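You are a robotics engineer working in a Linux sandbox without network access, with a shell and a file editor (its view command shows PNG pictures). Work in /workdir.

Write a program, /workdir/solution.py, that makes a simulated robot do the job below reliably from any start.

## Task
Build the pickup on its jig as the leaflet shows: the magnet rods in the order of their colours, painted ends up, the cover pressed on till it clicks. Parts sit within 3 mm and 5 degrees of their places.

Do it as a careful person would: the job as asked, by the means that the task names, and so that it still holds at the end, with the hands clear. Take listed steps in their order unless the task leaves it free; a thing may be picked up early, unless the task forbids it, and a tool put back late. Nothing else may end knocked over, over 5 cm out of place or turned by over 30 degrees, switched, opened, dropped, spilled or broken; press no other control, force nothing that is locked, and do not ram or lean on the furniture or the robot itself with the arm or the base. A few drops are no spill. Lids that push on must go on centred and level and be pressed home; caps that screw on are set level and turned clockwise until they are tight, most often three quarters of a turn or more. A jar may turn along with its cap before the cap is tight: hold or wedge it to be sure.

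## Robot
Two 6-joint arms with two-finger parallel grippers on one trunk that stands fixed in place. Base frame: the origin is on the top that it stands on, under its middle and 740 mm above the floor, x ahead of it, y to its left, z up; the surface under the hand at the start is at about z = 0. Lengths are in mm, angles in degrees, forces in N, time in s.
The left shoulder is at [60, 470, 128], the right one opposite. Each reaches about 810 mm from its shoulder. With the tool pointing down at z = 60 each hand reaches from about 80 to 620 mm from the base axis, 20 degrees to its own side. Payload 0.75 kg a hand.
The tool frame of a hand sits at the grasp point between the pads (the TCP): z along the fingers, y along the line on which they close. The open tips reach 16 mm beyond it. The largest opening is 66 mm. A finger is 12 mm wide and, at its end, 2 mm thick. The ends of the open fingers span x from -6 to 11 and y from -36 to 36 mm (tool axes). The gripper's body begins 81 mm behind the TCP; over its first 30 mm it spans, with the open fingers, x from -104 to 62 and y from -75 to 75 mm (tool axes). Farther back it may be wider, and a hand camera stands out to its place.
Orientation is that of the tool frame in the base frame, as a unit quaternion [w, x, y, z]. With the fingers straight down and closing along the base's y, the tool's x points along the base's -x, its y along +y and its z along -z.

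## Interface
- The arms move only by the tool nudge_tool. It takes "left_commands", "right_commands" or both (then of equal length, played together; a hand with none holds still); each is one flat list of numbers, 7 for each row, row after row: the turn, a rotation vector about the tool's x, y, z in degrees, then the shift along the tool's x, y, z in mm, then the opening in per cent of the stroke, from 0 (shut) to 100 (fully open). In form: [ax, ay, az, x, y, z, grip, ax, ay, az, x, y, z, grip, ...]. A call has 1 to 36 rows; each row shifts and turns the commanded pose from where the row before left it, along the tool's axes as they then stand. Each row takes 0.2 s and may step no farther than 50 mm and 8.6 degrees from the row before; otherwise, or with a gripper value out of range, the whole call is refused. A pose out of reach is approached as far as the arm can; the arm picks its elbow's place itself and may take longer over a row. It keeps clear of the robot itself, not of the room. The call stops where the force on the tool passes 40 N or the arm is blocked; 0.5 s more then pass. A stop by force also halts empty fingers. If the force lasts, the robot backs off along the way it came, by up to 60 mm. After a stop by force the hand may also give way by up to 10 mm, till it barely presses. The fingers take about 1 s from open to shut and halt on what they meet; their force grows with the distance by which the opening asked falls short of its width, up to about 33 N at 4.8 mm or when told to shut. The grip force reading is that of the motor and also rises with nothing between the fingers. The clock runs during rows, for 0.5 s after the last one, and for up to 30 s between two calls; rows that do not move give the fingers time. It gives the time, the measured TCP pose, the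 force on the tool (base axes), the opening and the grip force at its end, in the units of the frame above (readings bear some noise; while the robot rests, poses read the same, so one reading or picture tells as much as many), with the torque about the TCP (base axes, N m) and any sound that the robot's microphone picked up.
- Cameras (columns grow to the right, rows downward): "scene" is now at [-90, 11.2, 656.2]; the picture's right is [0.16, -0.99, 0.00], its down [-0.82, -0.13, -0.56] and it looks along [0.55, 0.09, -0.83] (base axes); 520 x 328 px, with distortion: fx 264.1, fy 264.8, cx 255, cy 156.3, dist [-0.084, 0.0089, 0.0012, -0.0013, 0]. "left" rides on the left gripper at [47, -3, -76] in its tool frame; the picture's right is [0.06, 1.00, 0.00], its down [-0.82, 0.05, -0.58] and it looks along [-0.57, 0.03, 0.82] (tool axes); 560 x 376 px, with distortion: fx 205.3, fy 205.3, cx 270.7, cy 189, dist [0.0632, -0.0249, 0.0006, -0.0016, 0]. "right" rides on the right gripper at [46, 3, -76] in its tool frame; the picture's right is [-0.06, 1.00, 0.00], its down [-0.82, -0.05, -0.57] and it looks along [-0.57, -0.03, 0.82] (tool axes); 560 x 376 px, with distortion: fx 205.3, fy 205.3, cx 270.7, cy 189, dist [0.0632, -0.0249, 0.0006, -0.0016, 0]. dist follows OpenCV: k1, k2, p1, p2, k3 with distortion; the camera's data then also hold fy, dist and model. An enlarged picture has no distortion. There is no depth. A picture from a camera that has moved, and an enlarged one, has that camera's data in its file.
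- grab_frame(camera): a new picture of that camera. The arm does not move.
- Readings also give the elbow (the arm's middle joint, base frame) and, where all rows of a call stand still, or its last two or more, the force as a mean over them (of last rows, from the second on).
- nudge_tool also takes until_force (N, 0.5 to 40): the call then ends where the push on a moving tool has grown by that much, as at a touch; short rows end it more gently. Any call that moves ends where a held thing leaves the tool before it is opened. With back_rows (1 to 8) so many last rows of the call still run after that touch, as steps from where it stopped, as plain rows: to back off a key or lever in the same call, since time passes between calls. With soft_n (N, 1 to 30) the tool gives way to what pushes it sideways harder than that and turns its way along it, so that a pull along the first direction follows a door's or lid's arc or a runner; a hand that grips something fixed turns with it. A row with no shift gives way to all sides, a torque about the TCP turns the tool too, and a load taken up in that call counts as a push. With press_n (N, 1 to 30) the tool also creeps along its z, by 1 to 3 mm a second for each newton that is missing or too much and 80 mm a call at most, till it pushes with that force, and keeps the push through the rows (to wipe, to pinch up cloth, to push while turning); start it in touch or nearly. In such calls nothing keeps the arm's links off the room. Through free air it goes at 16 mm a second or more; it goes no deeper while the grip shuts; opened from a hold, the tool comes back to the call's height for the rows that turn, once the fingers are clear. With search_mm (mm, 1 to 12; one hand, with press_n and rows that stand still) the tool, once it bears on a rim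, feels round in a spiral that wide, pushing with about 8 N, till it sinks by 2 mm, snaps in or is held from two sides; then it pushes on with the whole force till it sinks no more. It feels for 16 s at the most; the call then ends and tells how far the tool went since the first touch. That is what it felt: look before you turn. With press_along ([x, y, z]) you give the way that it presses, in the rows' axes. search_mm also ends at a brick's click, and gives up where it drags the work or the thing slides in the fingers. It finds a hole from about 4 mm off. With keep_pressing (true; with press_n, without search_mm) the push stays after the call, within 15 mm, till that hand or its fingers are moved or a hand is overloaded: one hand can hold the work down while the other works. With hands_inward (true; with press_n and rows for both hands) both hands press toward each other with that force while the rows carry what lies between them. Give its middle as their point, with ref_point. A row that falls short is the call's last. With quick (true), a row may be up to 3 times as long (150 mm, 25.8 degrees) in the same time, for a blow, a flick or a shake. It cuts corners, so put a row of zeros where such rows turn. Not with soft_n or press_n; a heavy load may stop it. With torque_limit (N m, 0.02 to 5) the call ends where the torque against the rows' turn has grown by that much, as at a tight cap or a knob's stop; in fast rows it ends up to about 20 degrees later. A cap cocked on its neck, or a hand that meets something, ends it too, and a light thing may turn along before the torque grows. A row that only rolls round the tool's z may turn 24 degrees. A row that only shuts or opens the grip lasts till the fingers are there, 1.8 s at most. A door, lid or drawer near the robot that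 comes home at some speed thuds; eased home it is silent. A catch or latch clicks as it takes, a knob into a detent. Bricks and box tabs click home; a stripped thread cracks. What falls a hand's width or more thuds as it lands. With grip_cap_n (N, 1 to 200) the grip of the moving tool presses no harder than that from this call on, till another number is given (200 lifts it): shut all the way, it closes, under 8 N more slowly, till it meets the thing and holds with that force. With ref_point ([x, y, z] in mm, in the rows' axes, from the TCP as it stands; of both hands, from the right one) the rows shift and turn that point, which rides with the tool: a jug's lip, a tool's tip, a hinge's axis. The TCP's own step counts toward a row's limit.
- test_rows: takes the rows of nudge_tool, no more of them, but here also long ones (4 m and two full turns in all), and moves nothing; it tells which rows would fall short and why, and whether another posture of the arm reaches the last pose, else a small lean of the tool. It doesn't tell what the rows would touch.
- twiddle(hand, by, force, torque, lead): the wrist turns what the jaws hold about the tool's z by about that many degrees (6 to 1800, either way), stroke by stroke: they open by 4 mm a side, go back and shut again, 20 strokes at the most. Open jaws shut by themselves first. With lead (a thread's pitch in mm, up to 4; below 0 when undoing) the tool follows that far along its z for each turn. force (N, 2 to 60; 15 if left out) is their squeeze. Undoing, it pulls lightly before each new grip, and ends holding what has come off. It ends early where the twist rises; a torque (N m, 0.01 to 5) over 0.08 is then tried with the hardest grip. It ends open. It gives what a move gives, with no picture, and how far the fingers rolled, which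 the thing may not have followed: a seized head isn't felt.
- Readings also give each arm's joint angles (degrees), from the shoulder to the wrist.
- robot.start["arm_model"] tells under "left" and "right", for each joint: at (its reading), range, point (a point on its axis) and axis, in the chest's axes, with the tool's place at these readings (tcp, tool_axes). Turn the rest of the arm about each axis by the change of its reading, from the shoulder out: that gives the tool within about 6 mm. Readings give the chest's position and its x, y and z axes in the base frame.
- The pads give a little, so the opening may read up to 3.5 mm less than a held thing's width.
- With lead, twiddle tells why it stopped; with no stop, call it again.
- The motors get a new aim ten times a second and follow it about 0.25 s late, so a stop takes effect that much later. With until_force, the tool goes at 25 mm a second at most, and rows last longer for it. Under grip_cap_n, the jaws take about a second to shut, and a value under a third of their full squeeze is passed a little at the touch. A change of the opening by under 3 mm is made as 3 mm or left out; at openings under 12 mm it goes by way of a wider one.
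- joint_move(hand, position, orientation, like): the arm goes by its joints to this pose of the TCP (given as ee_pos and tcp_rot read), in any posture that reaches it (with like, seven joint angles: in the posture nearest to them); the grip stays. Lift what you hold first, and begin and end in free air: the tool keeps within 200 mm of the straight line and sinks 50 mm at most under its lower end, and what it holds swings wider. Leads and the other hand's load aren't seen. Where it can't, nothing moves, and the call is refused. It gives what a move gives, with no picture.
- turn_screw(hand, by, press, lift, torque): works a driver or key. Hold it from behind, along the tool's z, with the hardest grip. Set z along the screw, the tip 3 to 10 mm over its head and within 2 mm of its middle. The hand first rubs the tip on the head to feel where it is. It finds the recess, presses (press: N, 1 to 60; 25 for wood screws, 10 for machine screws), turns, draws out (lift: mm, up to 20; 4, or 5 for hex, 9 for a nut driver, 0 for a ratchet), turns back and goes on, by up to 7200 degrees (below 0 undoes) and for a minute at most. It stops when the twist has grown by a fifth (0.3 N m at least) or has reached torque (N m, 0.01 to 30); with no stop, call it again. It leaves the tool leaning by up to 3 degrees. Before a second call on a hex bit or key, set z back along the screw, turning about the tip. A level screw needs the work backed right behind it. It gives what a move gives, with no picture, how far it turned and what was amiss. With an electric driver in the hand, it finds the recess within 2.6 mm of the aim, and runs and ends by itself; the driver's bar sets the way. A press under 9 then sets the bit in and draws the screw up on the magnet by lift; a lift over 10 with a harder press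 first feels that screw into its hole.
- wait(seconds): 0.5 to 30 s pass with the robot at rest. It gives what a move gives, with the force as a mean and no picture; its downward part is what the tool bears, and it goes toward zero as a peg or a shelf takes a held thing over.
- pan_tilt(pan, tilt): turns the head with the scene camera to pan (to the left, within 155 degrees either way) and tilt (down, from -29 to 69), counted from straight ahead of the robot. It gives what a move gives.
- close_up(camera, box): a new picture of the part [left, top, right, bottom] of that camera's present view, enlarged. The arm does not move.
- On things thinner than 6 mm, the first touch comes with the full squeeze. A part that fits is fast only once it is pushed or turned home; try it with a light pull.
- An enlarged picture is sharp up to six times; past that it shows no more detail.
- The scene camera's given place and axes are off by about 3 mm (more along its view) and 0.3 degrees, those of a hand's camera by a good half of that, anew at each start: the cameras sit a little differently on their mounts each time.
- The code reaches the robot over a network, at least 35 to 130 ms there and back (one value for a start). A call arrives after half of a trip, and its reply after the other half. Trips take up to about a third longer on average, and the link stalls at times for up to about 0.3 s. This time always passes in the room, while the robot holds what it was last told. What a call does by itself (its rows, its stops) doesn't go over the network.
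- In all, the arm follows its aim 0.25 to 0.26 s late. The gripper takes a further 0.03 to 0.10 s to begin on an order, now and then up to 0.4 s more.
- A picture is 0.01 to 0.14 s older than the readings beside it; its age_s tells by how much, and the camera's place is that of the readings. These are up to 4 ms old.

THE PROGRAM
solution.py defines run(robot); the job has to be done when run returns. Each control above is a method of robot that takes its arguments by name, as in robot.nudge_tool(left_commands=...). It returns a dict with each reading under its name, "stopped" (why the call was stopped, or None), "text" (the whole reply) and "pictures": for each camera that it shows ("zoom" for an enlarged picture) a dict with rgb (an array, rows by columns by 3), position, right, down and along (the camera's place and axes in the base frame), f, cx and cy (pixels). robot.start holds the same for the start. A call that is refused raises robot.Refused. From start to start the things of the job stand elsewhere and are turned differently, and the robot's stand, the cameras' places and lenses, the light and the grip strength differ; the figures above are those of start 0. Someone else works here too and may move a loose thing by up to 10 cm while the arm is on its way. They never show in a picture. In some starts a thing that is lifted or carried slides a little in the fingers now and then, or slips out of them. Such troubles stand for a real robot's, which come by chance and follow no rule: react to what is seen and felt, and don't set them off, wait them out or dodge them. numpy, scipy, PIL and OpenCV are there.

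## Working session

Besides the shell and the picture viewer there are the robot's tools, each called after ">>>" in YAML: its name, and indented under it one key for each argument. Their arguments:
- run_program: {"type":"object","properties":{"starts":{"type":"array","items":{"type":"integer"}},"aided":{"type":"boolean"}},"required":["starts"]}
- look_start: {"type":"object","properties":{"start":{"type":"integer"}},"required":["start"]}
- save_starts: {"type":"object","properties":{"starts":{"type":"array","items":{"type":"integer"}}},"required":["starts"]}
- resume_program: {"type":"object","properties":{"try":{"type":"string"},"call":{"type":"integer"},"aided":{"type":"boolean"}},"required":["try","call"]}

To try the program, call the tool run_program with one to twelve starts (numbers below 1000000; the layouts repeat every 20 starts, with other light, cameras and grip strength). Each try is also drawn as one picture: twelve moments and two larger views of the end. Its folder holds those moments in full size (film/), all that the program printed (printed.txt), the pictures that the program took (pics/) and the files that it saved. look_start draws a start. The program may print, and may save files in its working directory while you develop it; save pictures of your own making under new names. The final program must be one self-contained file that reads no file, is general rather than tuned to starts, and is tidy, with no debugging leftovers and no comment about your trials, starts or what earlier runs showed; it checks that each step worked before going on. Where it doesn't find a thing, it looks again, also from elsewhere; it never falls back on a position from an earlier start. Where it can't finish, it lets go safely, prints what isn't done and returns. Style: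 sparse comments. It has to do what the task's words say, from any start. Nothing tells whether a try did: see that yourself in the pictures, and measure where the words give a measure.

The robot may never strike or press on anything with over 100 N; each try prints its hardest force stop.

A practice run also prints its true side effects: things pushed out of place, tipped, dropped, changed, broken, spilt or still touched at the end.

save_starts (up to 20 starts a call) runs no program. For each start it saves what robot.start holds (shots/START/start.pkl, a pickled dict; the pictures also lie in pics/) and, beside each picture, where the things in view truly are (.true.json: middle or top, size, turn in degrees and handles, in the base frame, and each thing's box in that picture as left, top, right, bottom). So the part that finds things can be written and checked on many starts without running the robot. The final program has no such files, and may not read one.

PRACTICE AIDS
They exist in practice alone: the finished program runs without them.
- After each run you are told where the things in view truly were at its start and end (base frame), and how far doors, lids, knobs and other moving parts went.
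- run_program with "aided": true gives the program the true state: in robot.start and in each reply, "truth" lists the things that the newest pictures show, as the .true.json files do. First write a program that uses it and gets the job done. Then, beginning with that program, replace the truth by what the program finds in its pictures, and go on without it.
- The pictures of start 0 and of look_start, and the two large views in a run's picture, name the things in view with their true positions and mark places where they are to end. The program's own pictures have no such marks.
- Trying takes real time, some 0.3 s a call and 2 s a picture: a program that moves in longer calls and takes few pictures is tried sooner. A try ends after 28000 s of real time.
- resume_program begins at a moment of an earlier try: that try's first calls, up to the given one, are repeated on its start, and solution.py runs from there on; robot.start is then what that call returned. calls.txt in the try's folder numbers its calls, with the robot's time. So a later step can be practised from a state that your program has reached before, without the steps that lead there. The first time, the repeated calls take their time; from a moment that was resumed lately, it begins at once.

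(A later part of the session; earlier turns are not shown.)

```bash
cd /workdir && cat src/f_job.py
```

```text
# ---------------------------------------------------------------- the job

VIEWPOINTS = (8, 72, 0), (16, 62, 20), (4, 62, -20), (12, 66, 0), (10, 80, 10), (6, 66, -10)   # tilt, height, yaw


class Way(collections.namedtuple('Way', 'cost arm pose hold grasp seat')):
    def tool(self, pose, height=0.):
        return pose @ self.hold.pose @ shift(z=height) @ self.grasp


class Job:
    def __init__(self, robot):
        self.robot = robot
        self.arms = [Arm(robot, hand) for hand in ('left', 'right')]
        self.arm = None                           # the arm at work
        self.survey, self.jig, self.loose = None, None, []
        self.seated = []                          # things on the jig, posed in its axes
        self.held = None                          # the thing in the hand, posed in the tool's axes
        self.span, self.origin = 0., None         # its width between the fingers, and where it can be put back
        self.failures = []

    # ---- planning

    def look_round(self, tilt, half_width):
        self.park()
        self.survey = Survey(Head(self.robot, tilt), half_width, self.jig, self.seated)
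        for arm in self.arms:
            if arm.jig is not None:
                arm.jig = self.survey.jig @ inv(self.jig) @ arm.jig
        self.jig = self.survey.jig
        parts = [part for part in (PLATE, BOBBIN, COVER) if not self.on_jig(part)]
        self.loose = [t for part in (*parts, *RODS.values()) for t in self.survey.find(part)]
        trace('SURVEY', *[f'{t.part.name[:3]}{t.pose[:3, 3].round().astype(int).tolist()}' for t in self.loose])

    def search(self, part):
        for arm, x in itertools.product(self.arms, (190, 300, 80)):
            self.engage(arm)
            arm.opening = STROKE
            arm.travel(shift(x, 150 * arm.side) @ turn(z=180) @ grasp(0), 200)
            self.survey.scan(arm)
            found = self.survey.find(part)
            trace('SEARCH', part.name, *[t.pose[:3, 3] for t in found])
            if found:
                self.loose += found
                return found
        raise Failed(f'no {part.name} is to be seen')

    def on_jig(self, part):
        return next((t for t in self.seated if t.part is part), None)

    def clearance(self, tool, width):
        """The fingers' least height over what lies under them, open or shut on a width."""
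        corners = at(tool, np.vstack([finger_corners(gap, side) for gap in (width, width + 16) for side in (1, -1)]))
        return (corners[:, 2] - self.survey.ground(corners)).min()

    def plan(self, thing, seat, arms):
        part, rod = thing.part, isinstance(thing.part, Rod)
        others = np.vstack([t.top() for t in self.loose + [Thing(JIG, self.jig @ shift(z=-12))] if t is not thing])
        seats = [seat @ turn(z=yaw) for yaw in part.turns if yaw % 180 == 0]
        holds = part.holds if lean(thing.pose) < 62 else part.spare
        way = Way(np.inf, *[None] * 5)
        for arm, tilt, hold in itertools.product(arms, (12, 4, 20, -4, -12), holds):
            strains = [arm.strain(self.jig @ S @ hold.pose @ grasp(tilt)) if holds is part.holds else 0 for S in seats]
            for roll, yaw in itertools.product((0, -6, 6, -12, 12, -18, 18, -24, 24)[:3 if rod else 9], part.turns):
                M, G = thing.pose @ turn(z=yaw), grasp(tilt, roll)
                cost = min(strains) + abs(tilt - 10) / 6 + abs(roll) / 2
                cost += (arm is not self.arm) + 4 * self.failures.count(((part,), arm))
                if cost >= way.cost or lean(M @ hold.pose) > 62:
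                    continue
                tool, over = M @ hold.pose @ G, M @ hold.pose @ shift(z=30) @ G
                cost += arm.strain(tool) + min(arm.strain(over), 6) + norm(tool[:2, 3] - arm.base) / 100
                cost += (max(7 - finger_room(tool, hold.width + 14, others), 0) / 2) ** 2
                cost += (max(15 - body_room(tool, self.survey.leaflet), 0) / 3) ** 2
                cost += (min(self.clearance(tool, hold.width + 12 * rod) + 1, 0) / 2) ** 2
                cost += max(-arm.side * tool[1, 3] - 130, 0) / 5
                cost += rod * (1 - unit(arm.base - tool[:2, 3]) @ unit(tool[:2, 0])) / 2
                way = Way(cost, arm, M, hold, G, seats[np.argmin(strains)]) if cost < way.cost else way
        return way

    def park(self):
        if self.arm is not None:
            self.arm.rise()
            self.arm.move(self.arm.rest, 35)
        self.arm = None

    def engage(self, arm):
        if arm is not self.arm:
            self.park()
            self.arm = arm
        if arm.adrift:
            arm.anchor(arm.rest)
        if arm.jig is None:
            self.calibrate(arm)

    # ---- seeing with a hand's camera

    def face_jig(self, tilt, height, yaw):
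        arm = self.arm
        arm.move(arm.hover(self.jig @ turn(z=90 + 90 * arm.side + yaw) @ shift(20 + tilt) @ grasp(tilt), height))

    def calibrate(self, arm):
        """Finds the camera's place from the fingers' edges, and the joints' errors from views of the jig."""
        sights, jig, mounted = [], self.jig, False

        def errors(x):
            J = shift(*x[6:8]) @ self.jig @ turn(z=x[8])
            misses = [untwist(inv(J) @ arm.chain.fk(q + x[:6]) @ arm.mount @ C) / [.5, .5, .6, .5, .5, .2]
                      for q, C in sights]
            return np.concatenate(misses + [x[:6] / 2.5, x[6:] / [3, 3, .7]])

        arm.opening = STROKE
        for viewpoint in VIEWPOINTS:
            self.face_jig(*viewpoint)
            mounted = mounted or self.find_mount(arm)
            view = arm.look(at(jig, JIG.corners), 8 if sights else 20)
            M, quality = find_jig(view, jig, self.seated, (20, 20, 14, 6, 6, 8), 35)
            trace('jig', view, JIG, jig, M, quality)
            if mounted and quality > .55:
                sights.append((arm.q, inv(view.cam) @ M))
                x = least_squares(errors, np.zeros(9), loss='soft_l1', f_scale=2).x
                trace('offset', x, np.abs(errors(x)).max())
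                arm.offset, jig = x[:6], shift(*x[6:8]) @ self.jig @ turn(z=x[8])
            if len(sights) == 3:
                arm.jig = jig
                return
        raise Failed(f'the {arm.hand} hand\'s camera can\'t make out the jig')

    def find_mount(self, arm):
        view = arm.look(at(arm.pose(), np.vstack([finger_corners(arm.gap, side)[2:4] for side in (1, -1)])), 14)
        view.hidden[:] = 0
        M, quality = locate(view, finger_model(arm.gap), view.tool, (6, 6, 8, .1, .1, .1), 10,
                            reaches=(8, 6, 4, 3, 2, 2))
        trace('fingers', untwist(inv(view.tool) @ M), quality)
        if quality > .6:
            arm.mount = inv(M) @ view.cam
        return quality > .6

    def face(self, tool):
        lack = max(15 - body_room(tool, self.survey.leaflet), 0)
        self.arm.travel(shift(*-lack * self.survey.leaflet[:3, 0]) @ tool, 0)

    def see(self, part, M, radius, sigma):
        view = self.arm.look(at(M, part.corners), 4 + radius)
        if isinstance(part, Rod):
            start = find_cap(view, part, M, radius)
            found, quality = (M, 0) if start is None else locate(view, part.edges, start, sigma, 1.5, step=2)
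        else:
            found, quality = locate(view, part.edges, M, sigma, radius, part.own, guesses=60 if radius < 10 else 200)
        trace('see', view, part, M, found, quality)
        if radius > 20 and part in (BOBBIN, COVER) and quality * self.likely(view, part, found) < .58:
            return self.see_fallen(part, M)
        if quality < .47:
            raise Failed(f'the {part.name} is not where it was')
        return found

    def likely(self, view, part, M):
        """Near 1 for a pose that shows the part's colours and lies on what is under it, rather than in it."""
        middle = at(M, part.middle * [1, 0, 1])
        sunk = max(self.survey.ground(middle) + 1 - middle[2], 0)
        return min(likeness(view, part, M) / .8, 1) / (1 + (sunk / 5) ** 2)

    def see_fallen(self, part, M):
        """Where a thing is that may have fallen over: the pose that fits best in views from both sides."""
        views, over = [], shift(*at(M, part.middle)) @ turn(z=heading(self.arm.pose()))
        for roll in (-16, 16):
            self.face(over @ turn(x=roll) @ shift(z=55) @ grasp(8))
            views.append(self.arm.look(at(M, part.corners), 28))
        scored = [(M, 0)]
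        for pose in (pose for view in views for pose, quality in find_fallen(view, part, M) if quality > .4):
            fits = [fit(view, part.edges, pose, (1.5, 1.5, 1.5, 2, 2, 1), part.own, (6, 4, 3, 2, 2)) for view in views]
            scores = [quality * self.likely(view, part, P) for view, (P, quality) in zip(views, fits)]
            scored.append((fits[1][0], np.prod(scores)))
        found, score = best(scored)
        for view in views: trace('fallen', view, part, M, found, score)
        trace('FALLEN', at(found, part.middle), *['%.0f:%.2f' % (lean(P), q) for P, q in sorted(scored, key=lambda p: -p[1])[:6]])
        if score < .27:
            raise Failed(f'the {part.name} is not where it was')
        return found

    def holds(self):
        return self.held is not None and abs(self.arm.gap + 1.3 - self.span) < 2.5

    def see_held(self, view=None):
        arm, part, close = self.arm, self.held.part, view is None
        if not self.holds():
            raise Failed(f'the {part.name} is not in the hand')
        view = view or arm.look(at(arm.pose() @ self.held.pose, part.corners), 8)
        M = view.tool @ self.held.pose
        if isinstance(part, Rod):
            start, painted = find_held_cap(view, part, M)
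            if not close:
                return self.see_held() if norm((start - M)[:3, 3]) > .7 else None
            view.hidden[:] = 0
            found, quality = fit(view, part.edges, start, (1, .4, 1, .2, .2, .01), reaches=(5, 4, 3, 2, 2))
            found, quality = find_foot(view, part, found), min(quality, painted)
        else:
            found, quality = locate(view, part.edges, M, (3, 1, 3, 2, 3, 1), 5, part.own)
            if quality < .42:
                slid = locate(view, part.edges, M, (12, 1, 8, 4, 20, 2), 14, part.own, 200)
                found, quality = best([(found, quality), slid])
        trace('held', view, part, M, found, quality)
        if quality < .3:
            raise Failed(f'the {part.name} has turned in the hand')
        self.held.pose = inv(view.tool) @ found

    def hide_held(self, view):
        view.blocks = [(view.tool @ self.held.pose, low - .3, high + .3) for low, high in self.held.part.solids]

    def see_jig(self):
        arm = self.arm
        near = np.sign(arm.pose()[:3, 0] @ arm.jig[:3, 0])
        view = arm.look(at(arm.jig, [[x * near, y, -12] for x in (64, -15) for y in (-42, 42)]), 2)
        if not isinstance(self.held.part, Rod):
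            self.see_held(view)
        self.hide_held(view)
        found, quality = find_jig(view, arm.jig, self.seated, (5, 5, 4, 1, 1, 2), 8)
        trace('base', view, JIG, arm.jig, found, quality)
        if quality < .4:
            raise Failed('the jig is not where it was')
        arm.jig = found if quality > .5 else arm.jig

    def see_hole(self, seat):
        arm, bobbin = self.arm, self.on_jig(BOBBIN).pose
        near = np.sign(arm.pose()[:3, 0] @ arm.jig[:3, 0])
        points = at(arm.jig, seat[:3, 3] + [[28 * near, 0, 0], [-6 * near, 0, 15]])
        view = arm.look(np.vstack([points, at(arm.pose() @ self.held.pose, self.held.part.corners)]), 3)
        self.see_held(view)
        self.hide_held(view)
        view.blocks += [(arm.jig @ t.pose, t.part.low, t.part.high) for t in self.seated if isinstance(t.part, Rod)]
        found, quality = locate(view, BOBBIN.edges, arm.jig @ bobbin, (2, 2, 1.5, .4, .4, 1), 2, BOBBIN.own, 8)
        trace('hole', view, BOBBIN, arm.jig @ bobbin, found, quality)
        arm.jig = found @ inv(bobbin) if quality > .3 else arm.jig

    def measure(self, seat):
        """The held thing's pose in its seat's axes."""
        if isinstance(self.held.part, Rod):
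            self.see_hole(seat)
        else:
            self.see_jig()
        return inv(self.arm.jig @ seat) @ self.arm.pose() @ self.held.pose

    def sits(self, part, seat, within):
        arm = self.arm
        view = arm.look(at(arm.jig, JIG.corners), 5)
        jig, quality = find_jig(view, arm.jig, self.seated + [Thing(part, seat)], (5, 5, 4, 1.5, 1.5, 2), 8)
        trace('check', view, JIG, arm.jig, jig, quality)
        arm.jig = jig if quality > .5 else arm.jig
        M = arm.jig @ seat
        if isinstance(part, Rod):
            view = arm.look(at(M, part.corners), 10)
            found, quality = locate(view, part.edges, M, (1, 1, 1.5, .2, .2, .01), 2, guesses=4, step=2)
        else:
            found, quality = locate(view, part.edges, M, (3, 3, 3, 3, 3, 2), 3, part.own)
        trace('check', view, part, M, found, quality)
        miss = norm(at(found, part.corners) - at(M, part.corners)).max()
        trace('CHECK', part.name, miss, quality, likeness(view, part, found))
        return miss < within and quality > .48 and likeness(view, part, found) > .5

    def check(self, part, seat, within=2.8):
        if not self.sits(part, seat, within):
            self.face_jig(*VIEWPOINTS[3])
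            if not self.sits(part, seat, within):
                raise Failed(f'the {part.name} does not sit in its place')

    # ---- handling

    def approach(self, thing, seat):
        part, way = thing.part, self.plan(thing, seat, self.arms)
        if way.arm is None:
            raise Failed(f'the {part.name} is out of reach')
        trace('PLAN', part.name, thing.pose[:3, 3], lean(thing.pose), way.cost, way.arm.hand, rotvec((way.grasp @ turn(x=180))[:3, :3]))
        self.engage(way.arm)
        way.arm.opening = STROKE
        self.face(way.tool(way.pose, 48))
        thing.pose = self.see(part, way.pose, 22, part.sigma * [2, 2, 2.5, 2, 2, 1.5])
        askew = norm(untwist(inv(way.pose) @ thing.pose)[3:]) > 8
        way = self.plan(thing, seat, [way.arm]) if askew else way
        if askew: trace('REPLAN', lean(thing.pose), way.cost, way.arm and rotvec((way.grasp @ turn(x=180))[:3, :3]))
        if way.cost > 60:
            raise Failed(f'the fingers can\'t get at the {part.name}')
        if askew:
            self.face(shift(z=35) @ way.tool(thing.pose))
        return way

    def pick(self, thing, way):
        arm, part, M = self.arm, thing.part, thing.pose
        upright = lean(way.hold.pose) < 1         # a fallen thing shows too few edges from here
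        arm.opening = way.hold.width + 16
        arm.move(arm.hover(way.tool(M, 28 if part is PLATE else 18), 0), 10)
        M = self.see(part, M, 5, part.sigma) if upright else M
        lift = np.clip(2 - self.clearance(way.tool(M), way.hold.width), 0, 7)
        arm.move(way.tool(M, lift), 4)
        for _ in range(3):
            arm.trim(way.tool(M, lift), TIP, 0, 1., 2.)
            M = self.see(part, M, 2, part.sigma / 2) if upright else M
            miss = untwist(inv(way.tool(M, lift)) @ arm.pose())
            trace('grasp miss', miss, lift)
            if norm(miss[:2]) < 2 and abs(miss[2]) < 1.8:
                break
            arm.relax()                           # a finger may be resting on something
        if np.abs(miss[:3]).max() > 3.5:
            raise Failed(f'the fingers don\'t get round the {part.name}')
        if lift > 1:
            arm.lower(way.tool(M, lift), TIP, min(lift, 4.5))
        self.take(Thing(part, M), way.hold)
        trace('depth', at(inv(self.held.pose @ way.hold.pose), TIP)[2])
        if at(inv(self.held.pose @ way.hold.pose), TIP)[2] < -3.5:
            self.release()
            raise Failed(f'the {part.name} sits too deep in the fingers')
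        self.origin = arm.pose()
        self.loose.remove(thing)
        arm.rise()
        if upright:
            self.see_held()

    def take(self, thing, hold):
        """Shuts the fingers, which square a thing up and bring it to their middle."""
        self.arm.grip(0)
        trace('gap', self.arm.gap)
        pose = inv(self.arm.pose()) @ thing.pose @ hold.pose
        squared = rot(np.degrees(np.cross(pose[:3, 1], [0, -1, 0]))) @ pose[:3, :3]
        self.held, self.span = Thing(thing.part, frame(squared, pose[:3, 3] * [1, 0, 1]) @ inv(hold.pose)), hold.width

    def plan_hand_over(self, taker, seat):
        """Where in the air a fallen thing is offered, and how the other hand takes it; both hands lean alike."""
        part, G, ways = self.held.part, grasp(10), []
        aside = shift(-4 * np.sign(inv(self.held.pose)[0, 3]))
        for yaw, roll, usual in itertools.product((0, 180), (-90, -45, 45, 90), part.holds):
            M = shift(260, 0, 190) @ turn(z=yaw) @ turn(x=roll)
            offer, hold = M @ inv(self.held.pose), Hold(aside @ usual.pose, usual.width)
            cost = self.arm.strain(offer) + abs(180 - lean(offer) - lean(M))
            cost += sum(taker.strain(M @ hold.pose @ shift(z=z) @ G) for z in (0, 60))
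            cost += 5 * taker.strain(self.jig @ seat @ hold.pose @ G)
            ways.append(Way(cost, taker, M, hold, G, seat))
        return min(ways, key=lambda way: way.cost)

    def hand_over(self, seat):
        """Passes a thing that was picked up on its side or back to the other hand, which takes it the right way."""
        giver, taker = self.arms if self.arm is self.arms[0] else self.arms[::-1]
        part, grip, way = self.held.part, (self.held, self.span), self.plan_hand_over(taker, seat)
        trace('HANDOVER', way.cost, rotvec(way.pose[:3, :3]), giver.chain.posture(way.pose @ inv(self.held.pose)), taker.chain.posture(way.tool(way.pose)))
        if way.cost == np.inf or not self.holds():
            raise Failed(f'the {part.name} can\'t be turned over')
        lay = self.origin @ self.held.pose
        giver.rise(150)
        giver.move(way.pose @ inv(self.held.pose))
        full, empty = giver, taker
        try:
            self.arm, taker.opening, M = taker, way.hold.width + 30, giver.pose() @ self.held.pose
            taker.move(way.tool(M, 80))
            for height, radius, sigma in (40, 14, (10, 10, 8, 25, 10, 6)), (18, 5, (4, 4, 3, 3, 3, 3)):
                taker.move(way.tool(M, height), 8)
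                M = self.see(part, M, radius, sigma)
            for _ in range(2):
                taker.move(way.tool(M), 5)
            trace('miss', untwist(inv(way.tool(M)) @ taker.pose()))
            self.take(Thing(part, M), way.hold)
            if not self.holds():
                self.held, self.span = grip
                raise Failed(f'the other hand misses the {part.name}')
            full, empty = taker, giver
        finally:
            self.arm = full
            empty.grip(44)
            empty.move(empty.pose() @ shift(z=-70), 10)
            empty.move(empty.rest, 35)
        spots = [shift(*lay[:2, 3], self.survey.ground(lay[:3, 3])) @ turn(z=heading(lay) + yaw) for yaw in (0, 180)]
        self.origin = min((spot @ inv(self.held.pose) for spot in spots), key=taker.strain)
        return way

    def goal(self, seat, height):
        return self.arm.jig @ seat @ shift(z=height) @ inv(self.held.pose)

    def stand_off(self, seat, height, **how):
        self.arm.move(self.arm.above(self.goal(seat, height), self.held.pose[:3, 3], 4.5), 5, **how)

    def peck(self, seat, height, beyond, enough):
        """Aims the held thing and lowers it from the height at which it begins to go in; True if it went in."""
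        arm, part = self.arm, self.held.part
        self.measure(seat)
        arm.trim(self.goal(seat, height), self.held.pose[:3, 3], 3.5, .6, 5 if isinstance(part, Rod) else .6)
        for more in (0, 3):
            arm.lower(self.goal(seat, height), self.held.pose[:3, 3], beyond + more)
            error = shift(z=-height) @ self.measure(seat)
            trace('PECK', part.name, untwist(error))
            depth = -at(error, [[x * part.high[0], 0, 0] for x in (-.9, .9)])[:, 2].max()
            if depth > enough and norm(error[:2, 3]) < 2.5:
                return True
            if depth < 1.3:
                return False
        return isinstance(part, Rod) and depth > 1.8

    def insert(self, seat, height, beyond, enough, clear=0.):
        arm = self.arm
        for attempt in range(3):
            goal = self.goal(seat, height + clear)
            if attempt:
                arm.rise()
                arm.move(arm.hover(shift(*25 * arm.jig[:3, 1]) @ goal, 30))
                self.see_held()
            arm.travel(goal, 20)
            self.see_jig()
            if clear:
                self.stand_off(seat, height + clear)
            for k in range(5):
                self.stand_off(seat, height, free=k == 0)
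                if self.peck(seat, height, beyond, enough):
                    return
        raise Failed(f'the {self.held.part.name} does not go into its place')

    def press_home(self, seat):
        """Presses on the cover's top, with the fingertips on both sides of the rods, till it clicks."""
        arm = self.arm
        for x in (0, -16, 16, 0):
            if arm.snapped:
                return
            self.check(COVER, seat, 7)
            arm.opening = 12
            goal = arm.jig @ seat @ shift(x, 0, COVER.high[2]) @ grasp(0)
            arm.move(arm.hover(goal, 20), 12)
            arm.move(arm.above(goal, TIP, 8), 5)
            arm.trim(goal, TIP, 8, 1., 3.)
            arm.lower(goal, TIP, 2)
            arm.press(30, 10)
            trace('PRESS', x, arm.snapped, untwist(inv(goal) @ arm.pose()))
            arm.rise(100)
        if not arm.snapped:
            raise Failed('the cover does not click')

    def release(self):
        self.arm.relax()
        self.arm.grip(self.span + 14)
        self.held = None

    def let_go(self):
        """Puts what the hand holds back where it came from."""
        arm = self.arm
        if self.holds():
            trace('PUTBACK', self.held.part.name)
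            arm.travel(self.origin, 16)
            arm.trim(self.origin, TIP, 14, .6, 2.)
            arm.lower(self.origin, TIP, 0)
        if self.held is not None:
            self.release()

    def bring_home(self, part, seat):
        if isinstance(part, Rod):
            self.insert(seat, 15, 6.5, 3)
        elif part is COVER:
            self.arm.snapped = False
            self.insert(seat, 13, 14, 3, clear=6)
            self.arm.press(8, 3)
            self.arm.press(30, 8)
            trace('PRESS', self.arm.snapped)
        else:
            self.insert(seat, PIN_TOP - part.seat, PIN_TOP - part.seat + 1, 2.8)

    def fit_part(self, part, seat):
        things = [t for t in self.loose if t.part is part] or self.search(part)
        thing = min(things, key=lambda t: self.plan(t, seat, self.arms).cost) if len(things) > 1 else things[0]
        way = self.approach(thing, seat)
        self.pick(thing, way)
        if lean(way.hold.pose) > 1:
            way = self.hand_over(seat)
        try:
            self.bring_home(part, way.seat)
        except Failed:
            trace('LOST?', traceback.format_exc()[-60:].strip())
            if self.holds():
                raise                             # otherwise it has slipped out, maybe into its seat
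        self.release()
        self.arm.rise(100)
        if part is COVER:
            self.press_home(way.seat)
        else:
            self.check(part, way.seat)
        self.seated.append(Thing(part, way.seat))

    def persist(self, step, *arguments):
        for attempt in range(5):
            try:
                if attempt or self.survey is None:
                    self.let_go()
                    self.look_round(*((56, 350), (50, 420))[attempt > 1])
                return step(*arguments)
            except (Failed, self.robot.Refused) as failure:
                trace('FAILED', str(failure))
                trouble = failure
                self.failures.append((arguments[:1], self.arm))
        raise Failed(str(trouble))

    def build(self):
        for arm in self.arms:
            arm.anchor(arm.rest)
        rods = [(RODS[colour], x) for colour, x in zip(self.persist(lambda: self.survey.order()), HOLES)]
        for arm in self.arms[::-1]:
            self.persist(self.engage, arm)
        for part, x in [(PLATE, 0), (BOBBIN, 0), *sorted(rods, key=lambda rod: rod[0].length), (COVER, 0)]:
            self.persist(self.fit_part, part, shift(x, 0, part.seat))
        self.check(COVER, self.on_jig(COVER).pose)    # no second try: a cover that has clicked would lift the bobbin

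    def missing(self):
        parts = collections.Counter([PLATE, BOBBIN, *RODS.values(), *RODS.values(), COVER])
        parts.subtract(thing.part for thing in self.seated)
        return [part.name for part in parts.elements()]


def run(robot):
    job = Job(robot)
    for step in job.build, job.let_go, job.park:
        try:
            step()
        except (Failed, robot.Refused) as trouble:
            print('Could not finish:', trouble)
    if job.missing():
        print('Not fitted:', ', '.join(job.missing()))
```

```bash
cd /workdir && cat src/e_find.py src/d_parts.py
```

```text
# ---------------------------------------------------------------- finding things

def hsv(rgb):
    return np.moveaxis(cv2.cvtColor(np.asarray(rgb, np.float32), cv2.COLOR_RGB2HSV), -1, 0)


def tinted(rgb, middle, spread, least):
    hue, saturation, value = hsv(rgb)
    return (np.abs((hue - middle + 180) % 360 - 180) < spread) & (saturation > least) & (value > 12)


def paint(rgb, colour):
    """How strongly pixels have a rod's colour; paint lies above 1."""
    weights = dict(red=(2.5, -4.25, 1.75), yellow=(0, 2.75, -2.75), blue=(0, -5, 5))[colour]
    return rgb @ np.array(weights) / (rgb.max(-1) + 6)


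def blobs(mask, close=1, trim=1):
    mask = mask.astype(np.uint8)
    for operation, size in ((cv2.MORPH_CLOSE, close), (cv2.MORPH_OPEN, trim)):
        mask = cv2.morphologyEx(mask, operation, cv2.getStructuringElement(cv2.MORPH_ELLIPSE, (size, size)))
    count, labels = cv2.connectedComponents(mask)
    rows, columns = np.nonzero(labels)
    pixels, labels = np.c_[columns, rows].astype(float), labels[rows, columns]
    return sorted((pixels[labels == k] for k in range(1, count)), key=len, reverse=True)


def colour_row(rgb):
    """The colours of six dots in an even row from left to right, or None."""
    dots = [(b.mean(0), colour) for colour in RODS for b in blobs(paint(rgb, colour) > .9)
            if 3 < len(b) and np.ptp(b, axis=0).max() < min(24, 2 + 2 * np.ptp(b, axis=0).min())]
    places, rows = np.array([dot[0] for dot in dots]), []
    for a, b in itertools.permutations(places, 2):
        if b[0] - a[0] > max(30, 8 * abs(b[1] - a[1])):
            misses = norm(np.linspace(a, b, 6)[:, None] - places) / norm(b - a)
            colours = [dots[k][1] for k in misses.argmin(1)]
            if misses.min(1).max() < .025 and all(colours.count(colour) == 2 for colour in RODS):
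                rows.append((norm(b - a), colours))
    return max(rows)[1] if rows else None


class Head:
    def __init__(self, robot, tilt):
        robot.pan_tilt(pan=0, tilt=tilt)
        self.robot, self.lens = robot, robot.grab_frame(camera='scene')['pictures']['scene']
        self.cam = View(self.lens).cam

    def look(self, points, margin):
        box = zoom_box(self.lens, at(inv(self.cam), points), margin)
        return View(self.robot.close_up(camera='scene', box=box)['pictures']['zoom'])


class Survey:
    """The table as a camera sees it, laid out as a plan with one pixel a millimetre."""
    FAR, HEIGHT = 530, 20.

    def __init__(self, head, half_width, jig, seated):
        self.seated = seated
        x, y = np.meshgrid(self.FAR - np.arange(self.FAR + 30.), half_width - np.arange(2. * half_width), indexing='ij')
        self.grid = np.stack([x, y, np.full(x.shape, self.HEIGHT)], -1)
        self.plan = np.full(self.grid.shape, WOOD)
        self.scan(head)
        self.leaflet = self.place_leaflet()
        self.jig = jig if jig is not None and self.shows_jig(jig) else self.place_jig()
        self.slabs = [self.place_board(), (self.jig, (46, 9)), (self.jig @ shift(z=-12), JIG.high[:2])]
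        for thing in seated:
            self.slabs += [(self.jig @ thing.pose @ shift(z=high[2]), high[:2]) for _, high in thing.part.solids[:2]]

    def scan(self, camera):
        self.look = camera.look
        plan, shown = np.zeros(self.grid.shape), np.zeros(self.grid.shape[:2], bool)
        for rows, columns in itertools.product(*(np.array_split(np.arange(n), 3) for n in shown.shape)):
            tile = np.ix_(rows, columns)
            view = self.look(self.grid[tile][[0, 0, -1, -1], [0, -1, 0, -1]], 8)
            uv = view.project(self.grid[tile])
            plan[tile], shown[tile] = view.sample(uv), view.shows(uv)
        middle = shown & (np.abs(self.grid[..., :2] - [200, 0]) < [200, 350]).all(-1)
        self.gain = np.exp(np.log(np.maximum(self.plan[middle], 8) / np.maximum(plan[middle], 8)).mean(0))
        self.plan = np.where(shown[..., None], np.maximum(plan * self.gain, 0), WOOD).astype(np.float32)
        self.eye = view.cam[:3, 3]
        _, saturation, self.value = hsv(self.plan)
        self.white = (saturation < .25) & (self.value > 165)

    def painted(self, colour):
        return (paint(self.plan, colour) > 1) & (self.value > 105)

    def patches(self, mask, close=1, trim=1):
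        points = self.place(np.moveaxis(np.indices(mask.shape)[::-1], 0, -1), 0)
        leaflet = at(inv(self.leaflet), points)[..., 0] >= -3
        post = np.hypot(np.maximum(self.grid[..., 0] - 8, 0), self.grid[..., 1]) <= 60
        return blobs(mask & ~leaflet & ~post, close, trim)

    def place(self, pixel, z):
        """The point at that height which a pixel of the plan shows."""
        point = self.grid[0, 0] - np.asarray(pixel) @ [[0, 1, 0], [1, 0, 0]]
        return self.eye + (point - self.eye) * (z - self.eye[2]) / (self.HEIGHT - self.eye[2])

    def lay(self, pixels, z):
        middle, size, angle = cv2.minAreaRect(pixels.astype(np.float32))
        return shift(*self.place(middle, z)) @ turn(z=-90 - angle + 90 * (size[1] > size[0]))

    def ground(self, points):
        return np.max([M[2, 3] * (np.abs(at(inv(M), points)[..., :2]) < half).all(-1) for M, half in self.slabs], 0)

    def floor(self, pixel, height):
        """The height of what bears the thing that a pixel shows at some height above its foot."""
        return max(z * (self.ground(self.place(pixel, z + height)) >= z) for z in (M[2, 3] for M, _ in self.slabs))

    def place_leaflet(self):
        """The middle of the leaflet's foot, with x pointing behind it."""
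        rows = np.nonzero((self.white.sum(1) > 300) & (self.grid[:, 0, 0] > 250))[0]
        if len(rows) == 0:
            raise Failed('the leaflet is not to be seen')
        paper = self.white[:rows.max() + 25]
        foot = self.place([[c, np.nonzero(paper[:, c])[0].max()] for c in np.nonzero(paper[rows.max() - 10])[0]], 0)
        slope, offset = theilslopes(foot[:, 0], foot[:, 1], method='joint')[:2]
        y = foot[[0, -1], 1].mean()
        return shift(offset + slope * y, y) @ turn(z=-np.degrees(np.arctan(slope)))

    def place_board(self):
        for pixels in self.patches(self.value < 160, 1, 41):
            return self.lay(pixels, BOARD), np.sort(cv2.minAreaRect(pixels.astype(np.float32))[1])[::-1] / 2 - 2
        raise Failed('the parts board is not to be seen')

    def order(self):
        for y in (-125, 0, 125):
            row = colour_row(self.look(at(self.leaflet, [[x, y, 1.38 * x] for x in (0, 85)]), 30).img * self.gain)
            if row:
                return row
        raise Failed('the leaflet can\'t be read')

    def shows_jig(self, M):
        view = self.look(at(M, JIG.corners), 15)
        found, quality = find_jig(view, M, self.seated, (5, 5, 1, .1, .1, 2), 10)
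        trace('headjig', view, JIG, M, found, quality)
        return quality > .33 and norm(untwist(inv(M) @ found)) < 7

    def place_jig(self):
        for pixels in [b for b in self.patches(tinted(self.plan, 215, 40, .04), 9, 7) if 3500 < len(b) < 13000][:1]:
            M = shift(z=19) @ self.lay(pixels, BAR - 19)
            red = at(inv(M), self.place(np.argwhere(self.painted('red'))[:, ::-1], BAR - 12))
            sides = [((np.abs(red[:, 0]) < 32) & (np.abs(red[:, 1] - y) < 7)).sum() for y in (-33, 33)]
            if max(sides) > 50:
                return M @ turn(z=180 * np.argmax(sides))
        raise Failed('the jig is not to be seen')

    def fit(self, part, pixels, tilts):
        """The level pose of a part that shows in a patch, and how well the part fits there at one of some tilts."""
        z = self.floor(pixels.mean(0), part.middle[2]) + 9 * (part is PLATE) + part.middle[2]
        poses = [self.lay(pixels, z) @ turn(z=yaw) @ turn(x=roll) @ turn(y=pitch) @ shift(*-part.middle)
                 for yaw in part.ways for roll, pitch in tilts]
        view = self.look(at(poses[0], part.corners), 12)
        starts = slide(view, part.edges, poses, 8 * view.scale(poses[0][:3, 3]), part.own, 1)[:6]
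        sigma = (6, 6, 6, 6, 6, 6) if len(tilts) > 1 else (6, 6, 6, .1, .1, 6)
        M, quality = best(fit(view, part.edges, start, sigma, part.own, (4, 3, 2, 2, 2)) for start in starts)
        trace('survey', view, part, poses[0], M, quality)
        middle = view.on_plane(view.project(at(M, part.middle)), z)
        return shift(*middle) @ turn(z=heading(M)) @ shift(*-part.middle), quality

    def find(self, part):
        if isinstance(part, Rod):
            return self.rods(part)
        copper = tinted(self.plan, 21, 6, .57) & (self.value > 85)
        mask = {PLATE: copper, BOBBIN: self.value < 66, COVER: self.white}[part]
        askew = list(itertools.product((*range(-45, 46, 15), 100, 180, 260), (-15, 0, 15)))
        for close, tilts, least in (7, [(0, 0)], .45), (15, askew, .3):
            patches = [b for b in self.patches(mask, close, 7) if 450 < len(b) < 4500][:3]
            M, quality = best([(None, 0)] + [self.fit(part, pixels, tilts) for pixels in patches])
            if quality > least:
                return [Thing(part, M)]
        return []

    def rods(self, rod):
        found = []
        for pixels in self.patches(self.painted(rod.colour)):
            seated = [at(self.jig @ t.pose, [0, 0, rod.length - 1.5]) for t in self.seated if t.part is rod]
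            if any(norm(self.place(pixels.mean(0), cap[2]) - cap) < 5 for cap in seated):
                continue
            if 7 < len(pixels) < 90 and np.ptp(pixels, axis=0).max() < 13:
                z = self.floor(pixels.mean(0), rod.length - 1.5)
                found.append(Thing(rod, shift(*self.place(pixels.mean(0), z + rod.length - 1.5)[:2], z)))
        return found


def likeness(view, part, M):
    """The share of a part's bulk that shows in its colours."""
    lattice = np.array(list(itertools.product(np.linspace(.05, .95, 12), (.2, .5, .8), (.2, .5, .8))))
    points = [low + lattice * (high - low) for (low, high), tone in zip(part.solids, part.tones) if tone]
    uv = view.project(at(M, points))
    pixels = view.sample(uv, view.layers)[view.shows(uv)]
    light, warmth = pixels[:, :3].max(1) / np.median(view.img.max(2)[view.hidden == 0]), pixels[:, 3] / 60
    tones = {colour: paint(pixels[:, :3], colour) > .8 for colour in RODS}
    tones.update(black=(light < .8) & (np.abs(warmth) < .25), white=(light > .8) & (np.abs(warmth) < .35),
                 copper=warmth > .55)
    return np.any([tones[tone] for tone in part.tones if tone], 0).sum() / max(len(pixels), 1)


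def find_fallen(view, part, M):
    """A fit for each way that a part may have rolled; M gives no more than its middle and the way its length runs."""
    middle = shift(*at(M, part.middle))
    return [locate(view, part.edges, middle @ turn(z=heading(M) + yaw) @ turn(x=roll) @ shift(*-part.middle),
                   (20, 20, 14, 20, 20, 8), 30, part.own, 150, tries=6)
            for yaw in part.ways for roll in range(0, 360, 30)]


def find_jig(view, M, seated, sigma, radius):
    """The jig's pose, first by its colours, which nothing else shares, then by all its edges."""
    own = [box + t.pose[:3, 3] for t in seated for box in t.part.solids]
    rough = locate(view, JIG_COLOURS, M, sigma, radius, own, reaches=(48, 32, 20, 12, 8, 5, 3, 2))[0]
    return fit(view, JIG.edges, rough, sigma, own, (2, 2), M)


def find_cap(view, rod, M, radius):
    cap = at(M, [0, 0, rod.length - 1.7])
    caps = [b for b in blobs((paint(view.img, rod.colour) > 1) & (view.hidden == 0), 5, 5)
            if 8 < len(b) / view.scale(cap) ** 2 < 50]
    places = [p for p in (view.on_plane(b.mean(0), cap[2]) - cap for b in caps) if norm(p) < radius + 3]
    return shift(*min(places, key=norm)) @ M if places else None


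def find_held_cap(view, rod, M):
    """Slides a held rod's pose along the slit between the fingers to where its paint begins."""
    def tint(pose, places):
        points = at(pose, [[[x, y, rod.length - z] for y in (-1, 0, 1) for x, z in places]])
        return np.clip(paint(view.sample(view.project(points)), rod.colour), .3, 1.3).mean()

    def score(pose):
        painted, bare = [(2.4, 3.4), (2.4, 2.4), (2.4, 1.4), (.5, 0)], [(2.4, 4.7), (2.4, 5.7), (2.4, 6.7)]
        return tint(pose, painted) - tint(pose, bare)

    across = unit(np.cross(view.tool[:3, 1], at(M, [0, 0, rod.length]) - view.cam[:3, 3]))
    slip = max(np.arange(-8, 8.1, .2), key=lambda s: score(shift(*across * s) @ M) - .02 * abs(s))
    return shift(*across * slip) @ M, score(shift(*across * slip) @ M)


def find_foot(view, rod, M):
    """Turns a held rod's pose about its cap till the foot's edge fits too."""
    def contrast(pose):
        _, uv, n, _ = view.layout(rod.foot, pose)
        return norm((view.sample((uv + n)[None]) - view.sample((uv - n)[None]))[0].mean(0))

    top = shift(z=rod.length - 1)
    angles = np.arange(-8, 8.1, .2)
    poses = [M @ top @ turn(y=a) @ inv(top) for a in angles]
    scores = np.array([contrast(pose) for pose in poses]) * np.exp(-.5 * (angles / 8) ** 2)
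    trace('foot', angles[scores.argmax()], scores.max(), np.median(scores))
    return poses[scores.argmax()] if scores.max() > 5 else M


# ---------------------------------------------------------------- the parts
# Own axes: x along the length, the tab and the red stripe at -y, z up from the underside.
# The jig's z counts from the top of its bar; a rod's from its unpainted end.

BOARD, BAR = 9., 35.                              # heights over the table
PINS, PIN_TOP = (-39., 39.), 8.4
HOLES = (np.arange(6) - 2.5) * 10.4
WOOD = np.array([145., 122., 96.])                # mean colour of the table and the board in neutral light


Hold = collections.namedtuple('Hold', 'pose width')   # where the fingertips go, with z towards the hand


class Part:
    """A kind of part: its edges, the coloured boxes that make it up and the boxes that hide its own edges."""

    def __init__(self, name, edges, solids, own=(), seat=0., hold=0., width=0., symmetry=180, spare=()):
        self.name, self.edges, self.own, self.seat = name, edges, own, seat
        self.solids, self.tones = np.array([solid[:2] for solid in solids], float), [solid[2] for solid in solids]
        self.low, self.high = self.solids[:, 0].min(0), self.solids[:, 1].max(0)
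        self.middle = (self.low + self.high) / 2
        self.corners = box_corners(self.low, self.high)
        self.turns, self.ways = range(0, 360, symmetry), range(0, symmetry, 180)   # yaws that look alike, and unlike
        self.sigma = np.array([6, 6, 4, 1.5, 1.5, 5])   # how well its pose is known from one look
        self.holds = [Hold(turn(z=yaw) @ shift(z=hold), width) for yaw in self.ways]
        self.spare = [Hold(shift(z=self.middle[2]) @ turn(x=roll) @ turn(z=yaw) @ shift(-x, 0, -depth), width)
                      for roll, x, depth, width in spare for yaw in (0, 180)]   # for when it has fallen over


class Rod(Part):
    def __init__(self, colour, length):
        cap = join(rim(arc(0, 0, 2.5, 32), [(-.5, length), (0, length - .5), (0, length - 4)]),
                   rim(arc(0, 0, 2, 12, -90, 90), [(0, length)]))
        solids = [((-2.5, -2.5, 0), (2.5, 2.5, length), None), ((-2, -2, length - 3), (2, 2, length), colour)]
        super().__init__(colour + ' rod', cap, solids, seat=2., hold=length - 10.5, width=5., symmetry=15)
        self.colour, self.length = colour, length
        self.sigma = np.array([6, 6, 4, .5, .5, .01])
        self.foot = rim(arc(0, 0, 2.5, 12, -70, 70), [(-.5, 0), (0, .5)])


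JIG_COLOURS = join(
    rim(outline(123.7, 80, 3, (24, 16, 0)), [(-1.7, -12), (-.5, -12.5), (0, -13.7)], outside=WARMER),
    rim(outline(60.2, 6.1, 0, (20, 10, 0), (0, -33)), [(0, -11.9)], outside=-WARMER))
JIG = Part('jig', join(
    JIG_COLOURS, rim(outline(93.3, 17.6, 1, (16, 6, 0)), [(0, -.15)]),
    *[rim(arc(x, 0, 1.4, 10), [(0, .3), (0, PIN_TOP - 2.5), (-1, PIN_TOP)]) for x in PINS]),
    [((-62, -40, -14), (62, 40, 0), None)])
PLATE = Part('plate', join(
    rim(outline(88, 20, 5), [(-.3, 2), (0, 1.7), (0, .3), (-.3, 0)]),
    *[rim(arc(x, 0, 2.1), [(.2, 2), (0, 1.8), (0, .2), (.2, 0)], True) for x in PINS]),
    [((-44, -10, 0), (44, 10, 2), 'copper')], hold=-4., width=20.)
BOBBIN = Part('bobbin', join(
    rim(outline(88, 20, 5), [(0, 2), (0, 0)]),
    rim(outline(66, 14.4, 5.5), [(0, 15)]),
    rim(arc(0, 14.6, 35.6, 24, 240, 300), [(0, 2), (0, 0)]),
    *[rim(arc(x, 0, 1.9), [(0, 2), (0, 0)], True, face=face) for x in PINS for face in (1, -1)],
    *[rim(arc(x, 0, 2.8), [(0, 15), (0, 13.5)], True, LIGHTER, 1) for x in HOLES],
    *[rim(arc(x, 0, 2.8, 10), [(0, 0)], True, face=-1) for x in HOLES],
    *[rim(arc(x, -16.1, 2), [(0, 2.3)], outside=-LIGHTER, face=1) for x in (-6, 6)]),
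    [((-44, -10, 0), (44, 10, 2), 'black'), ((-33, -7.6, 13.5), (33, 7.6, 15), 'black'),
     ((-32, -7, 2), (32, 7, 13.5), 'copper'), ((-19, -20, 0), (19, -10, 2), 'black')],
    [((-33, -7.6, 2.5), (33, 7.6, 13)), ((-24, -12, -1), (24, -9, 3.2)),
     ((-36, -9, .4), (36, 9, 1.6)), ((-16, -16, .4), (16, -9, 1.6))],
    seat=2., hold=5., width=14.4, symmetry=360, spare=[(90, 25, 2, 15), (-90, 25, 2, 15), (180, 33, 0, 20)])
COVER = Part('cover', join(
    rim(outline(71, 19, 7.5), [(-.3, 14), (0, 13.7), (0, 0)]),
    rim(outline(67.5, 15.5, 5.75), [(0, 0)], True, LIGHTER, -1),
    *[rim(arc(x, 0, 3.1), [(0, 13.9), (0, 13)], True, LIGHTER, face) for x in HOLES for face in (1, -1)]),
    [((-35.5, -9.5, 0), (35.5, 9.5, 14), 'white')],
    seat=4., hold=4., width=19.)
RODS = {colour: Rod(colour, length) for colour, length in (('red', 18.), ('yellow', 19.5), ('blue', 21.))}


class Thing:
    def __init__(self, part, pose):
        self.part, self.pose = part, pose

    def top(self):
        low, high = self.part.low, self.part.high
        points = outline(*(high - low)[:2], 2, (12, 4, 1), (low + high)[:2] / 2)[0]
        return at(self.pose, np.c_[points, np.full(len(points), high[2])])


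def grasp(tilt, roll=0.):
    """The tool's pose with the fingertips at the origin, pointing down, the hand leaning to +x by tilt."""
    return turn(x=roll) @ turn(y=tilt) @ turn(x=180) @ shift(*-TIP)


def finger_room(tool, gap, points):
    """The least distance of some points from the fingers and the space between them."""
    x, y, z = at(inv(tool), points).T
    up = TIP[2] - z
    return np.max([-1.2 - .354 * up - x, x - 8.8 - .2 * up, np.abs(y) - gap / 2 - 1.7 - .435 * up, -up], 0).min()


def body_room(tool, leaflet):
    """The least distance of the gripper's body from the table, the leaflet and the head's post."""
    hull = at(tool, [[x, y, -81] for x, y in ((-104, -25), (-104, 25), (-30, -84), (-30, 84), (30, -84), (30, 84))]
              + [[64, y, -64] for y in (-25, 25)])
    post = at(inv(tool), [[-.14 * z, 0, z] for z in range(60, 260, 20)])
    beside = norm(np.maximum(np.abs(post - [-21, 0, -130]) - [83, 75, 50], 0)).min() - 20
    return min(hull[:, 2].min() - BOARD, (at(inv(leaflet), hull) @ [-1, 0, .72]).min(), beside)
```

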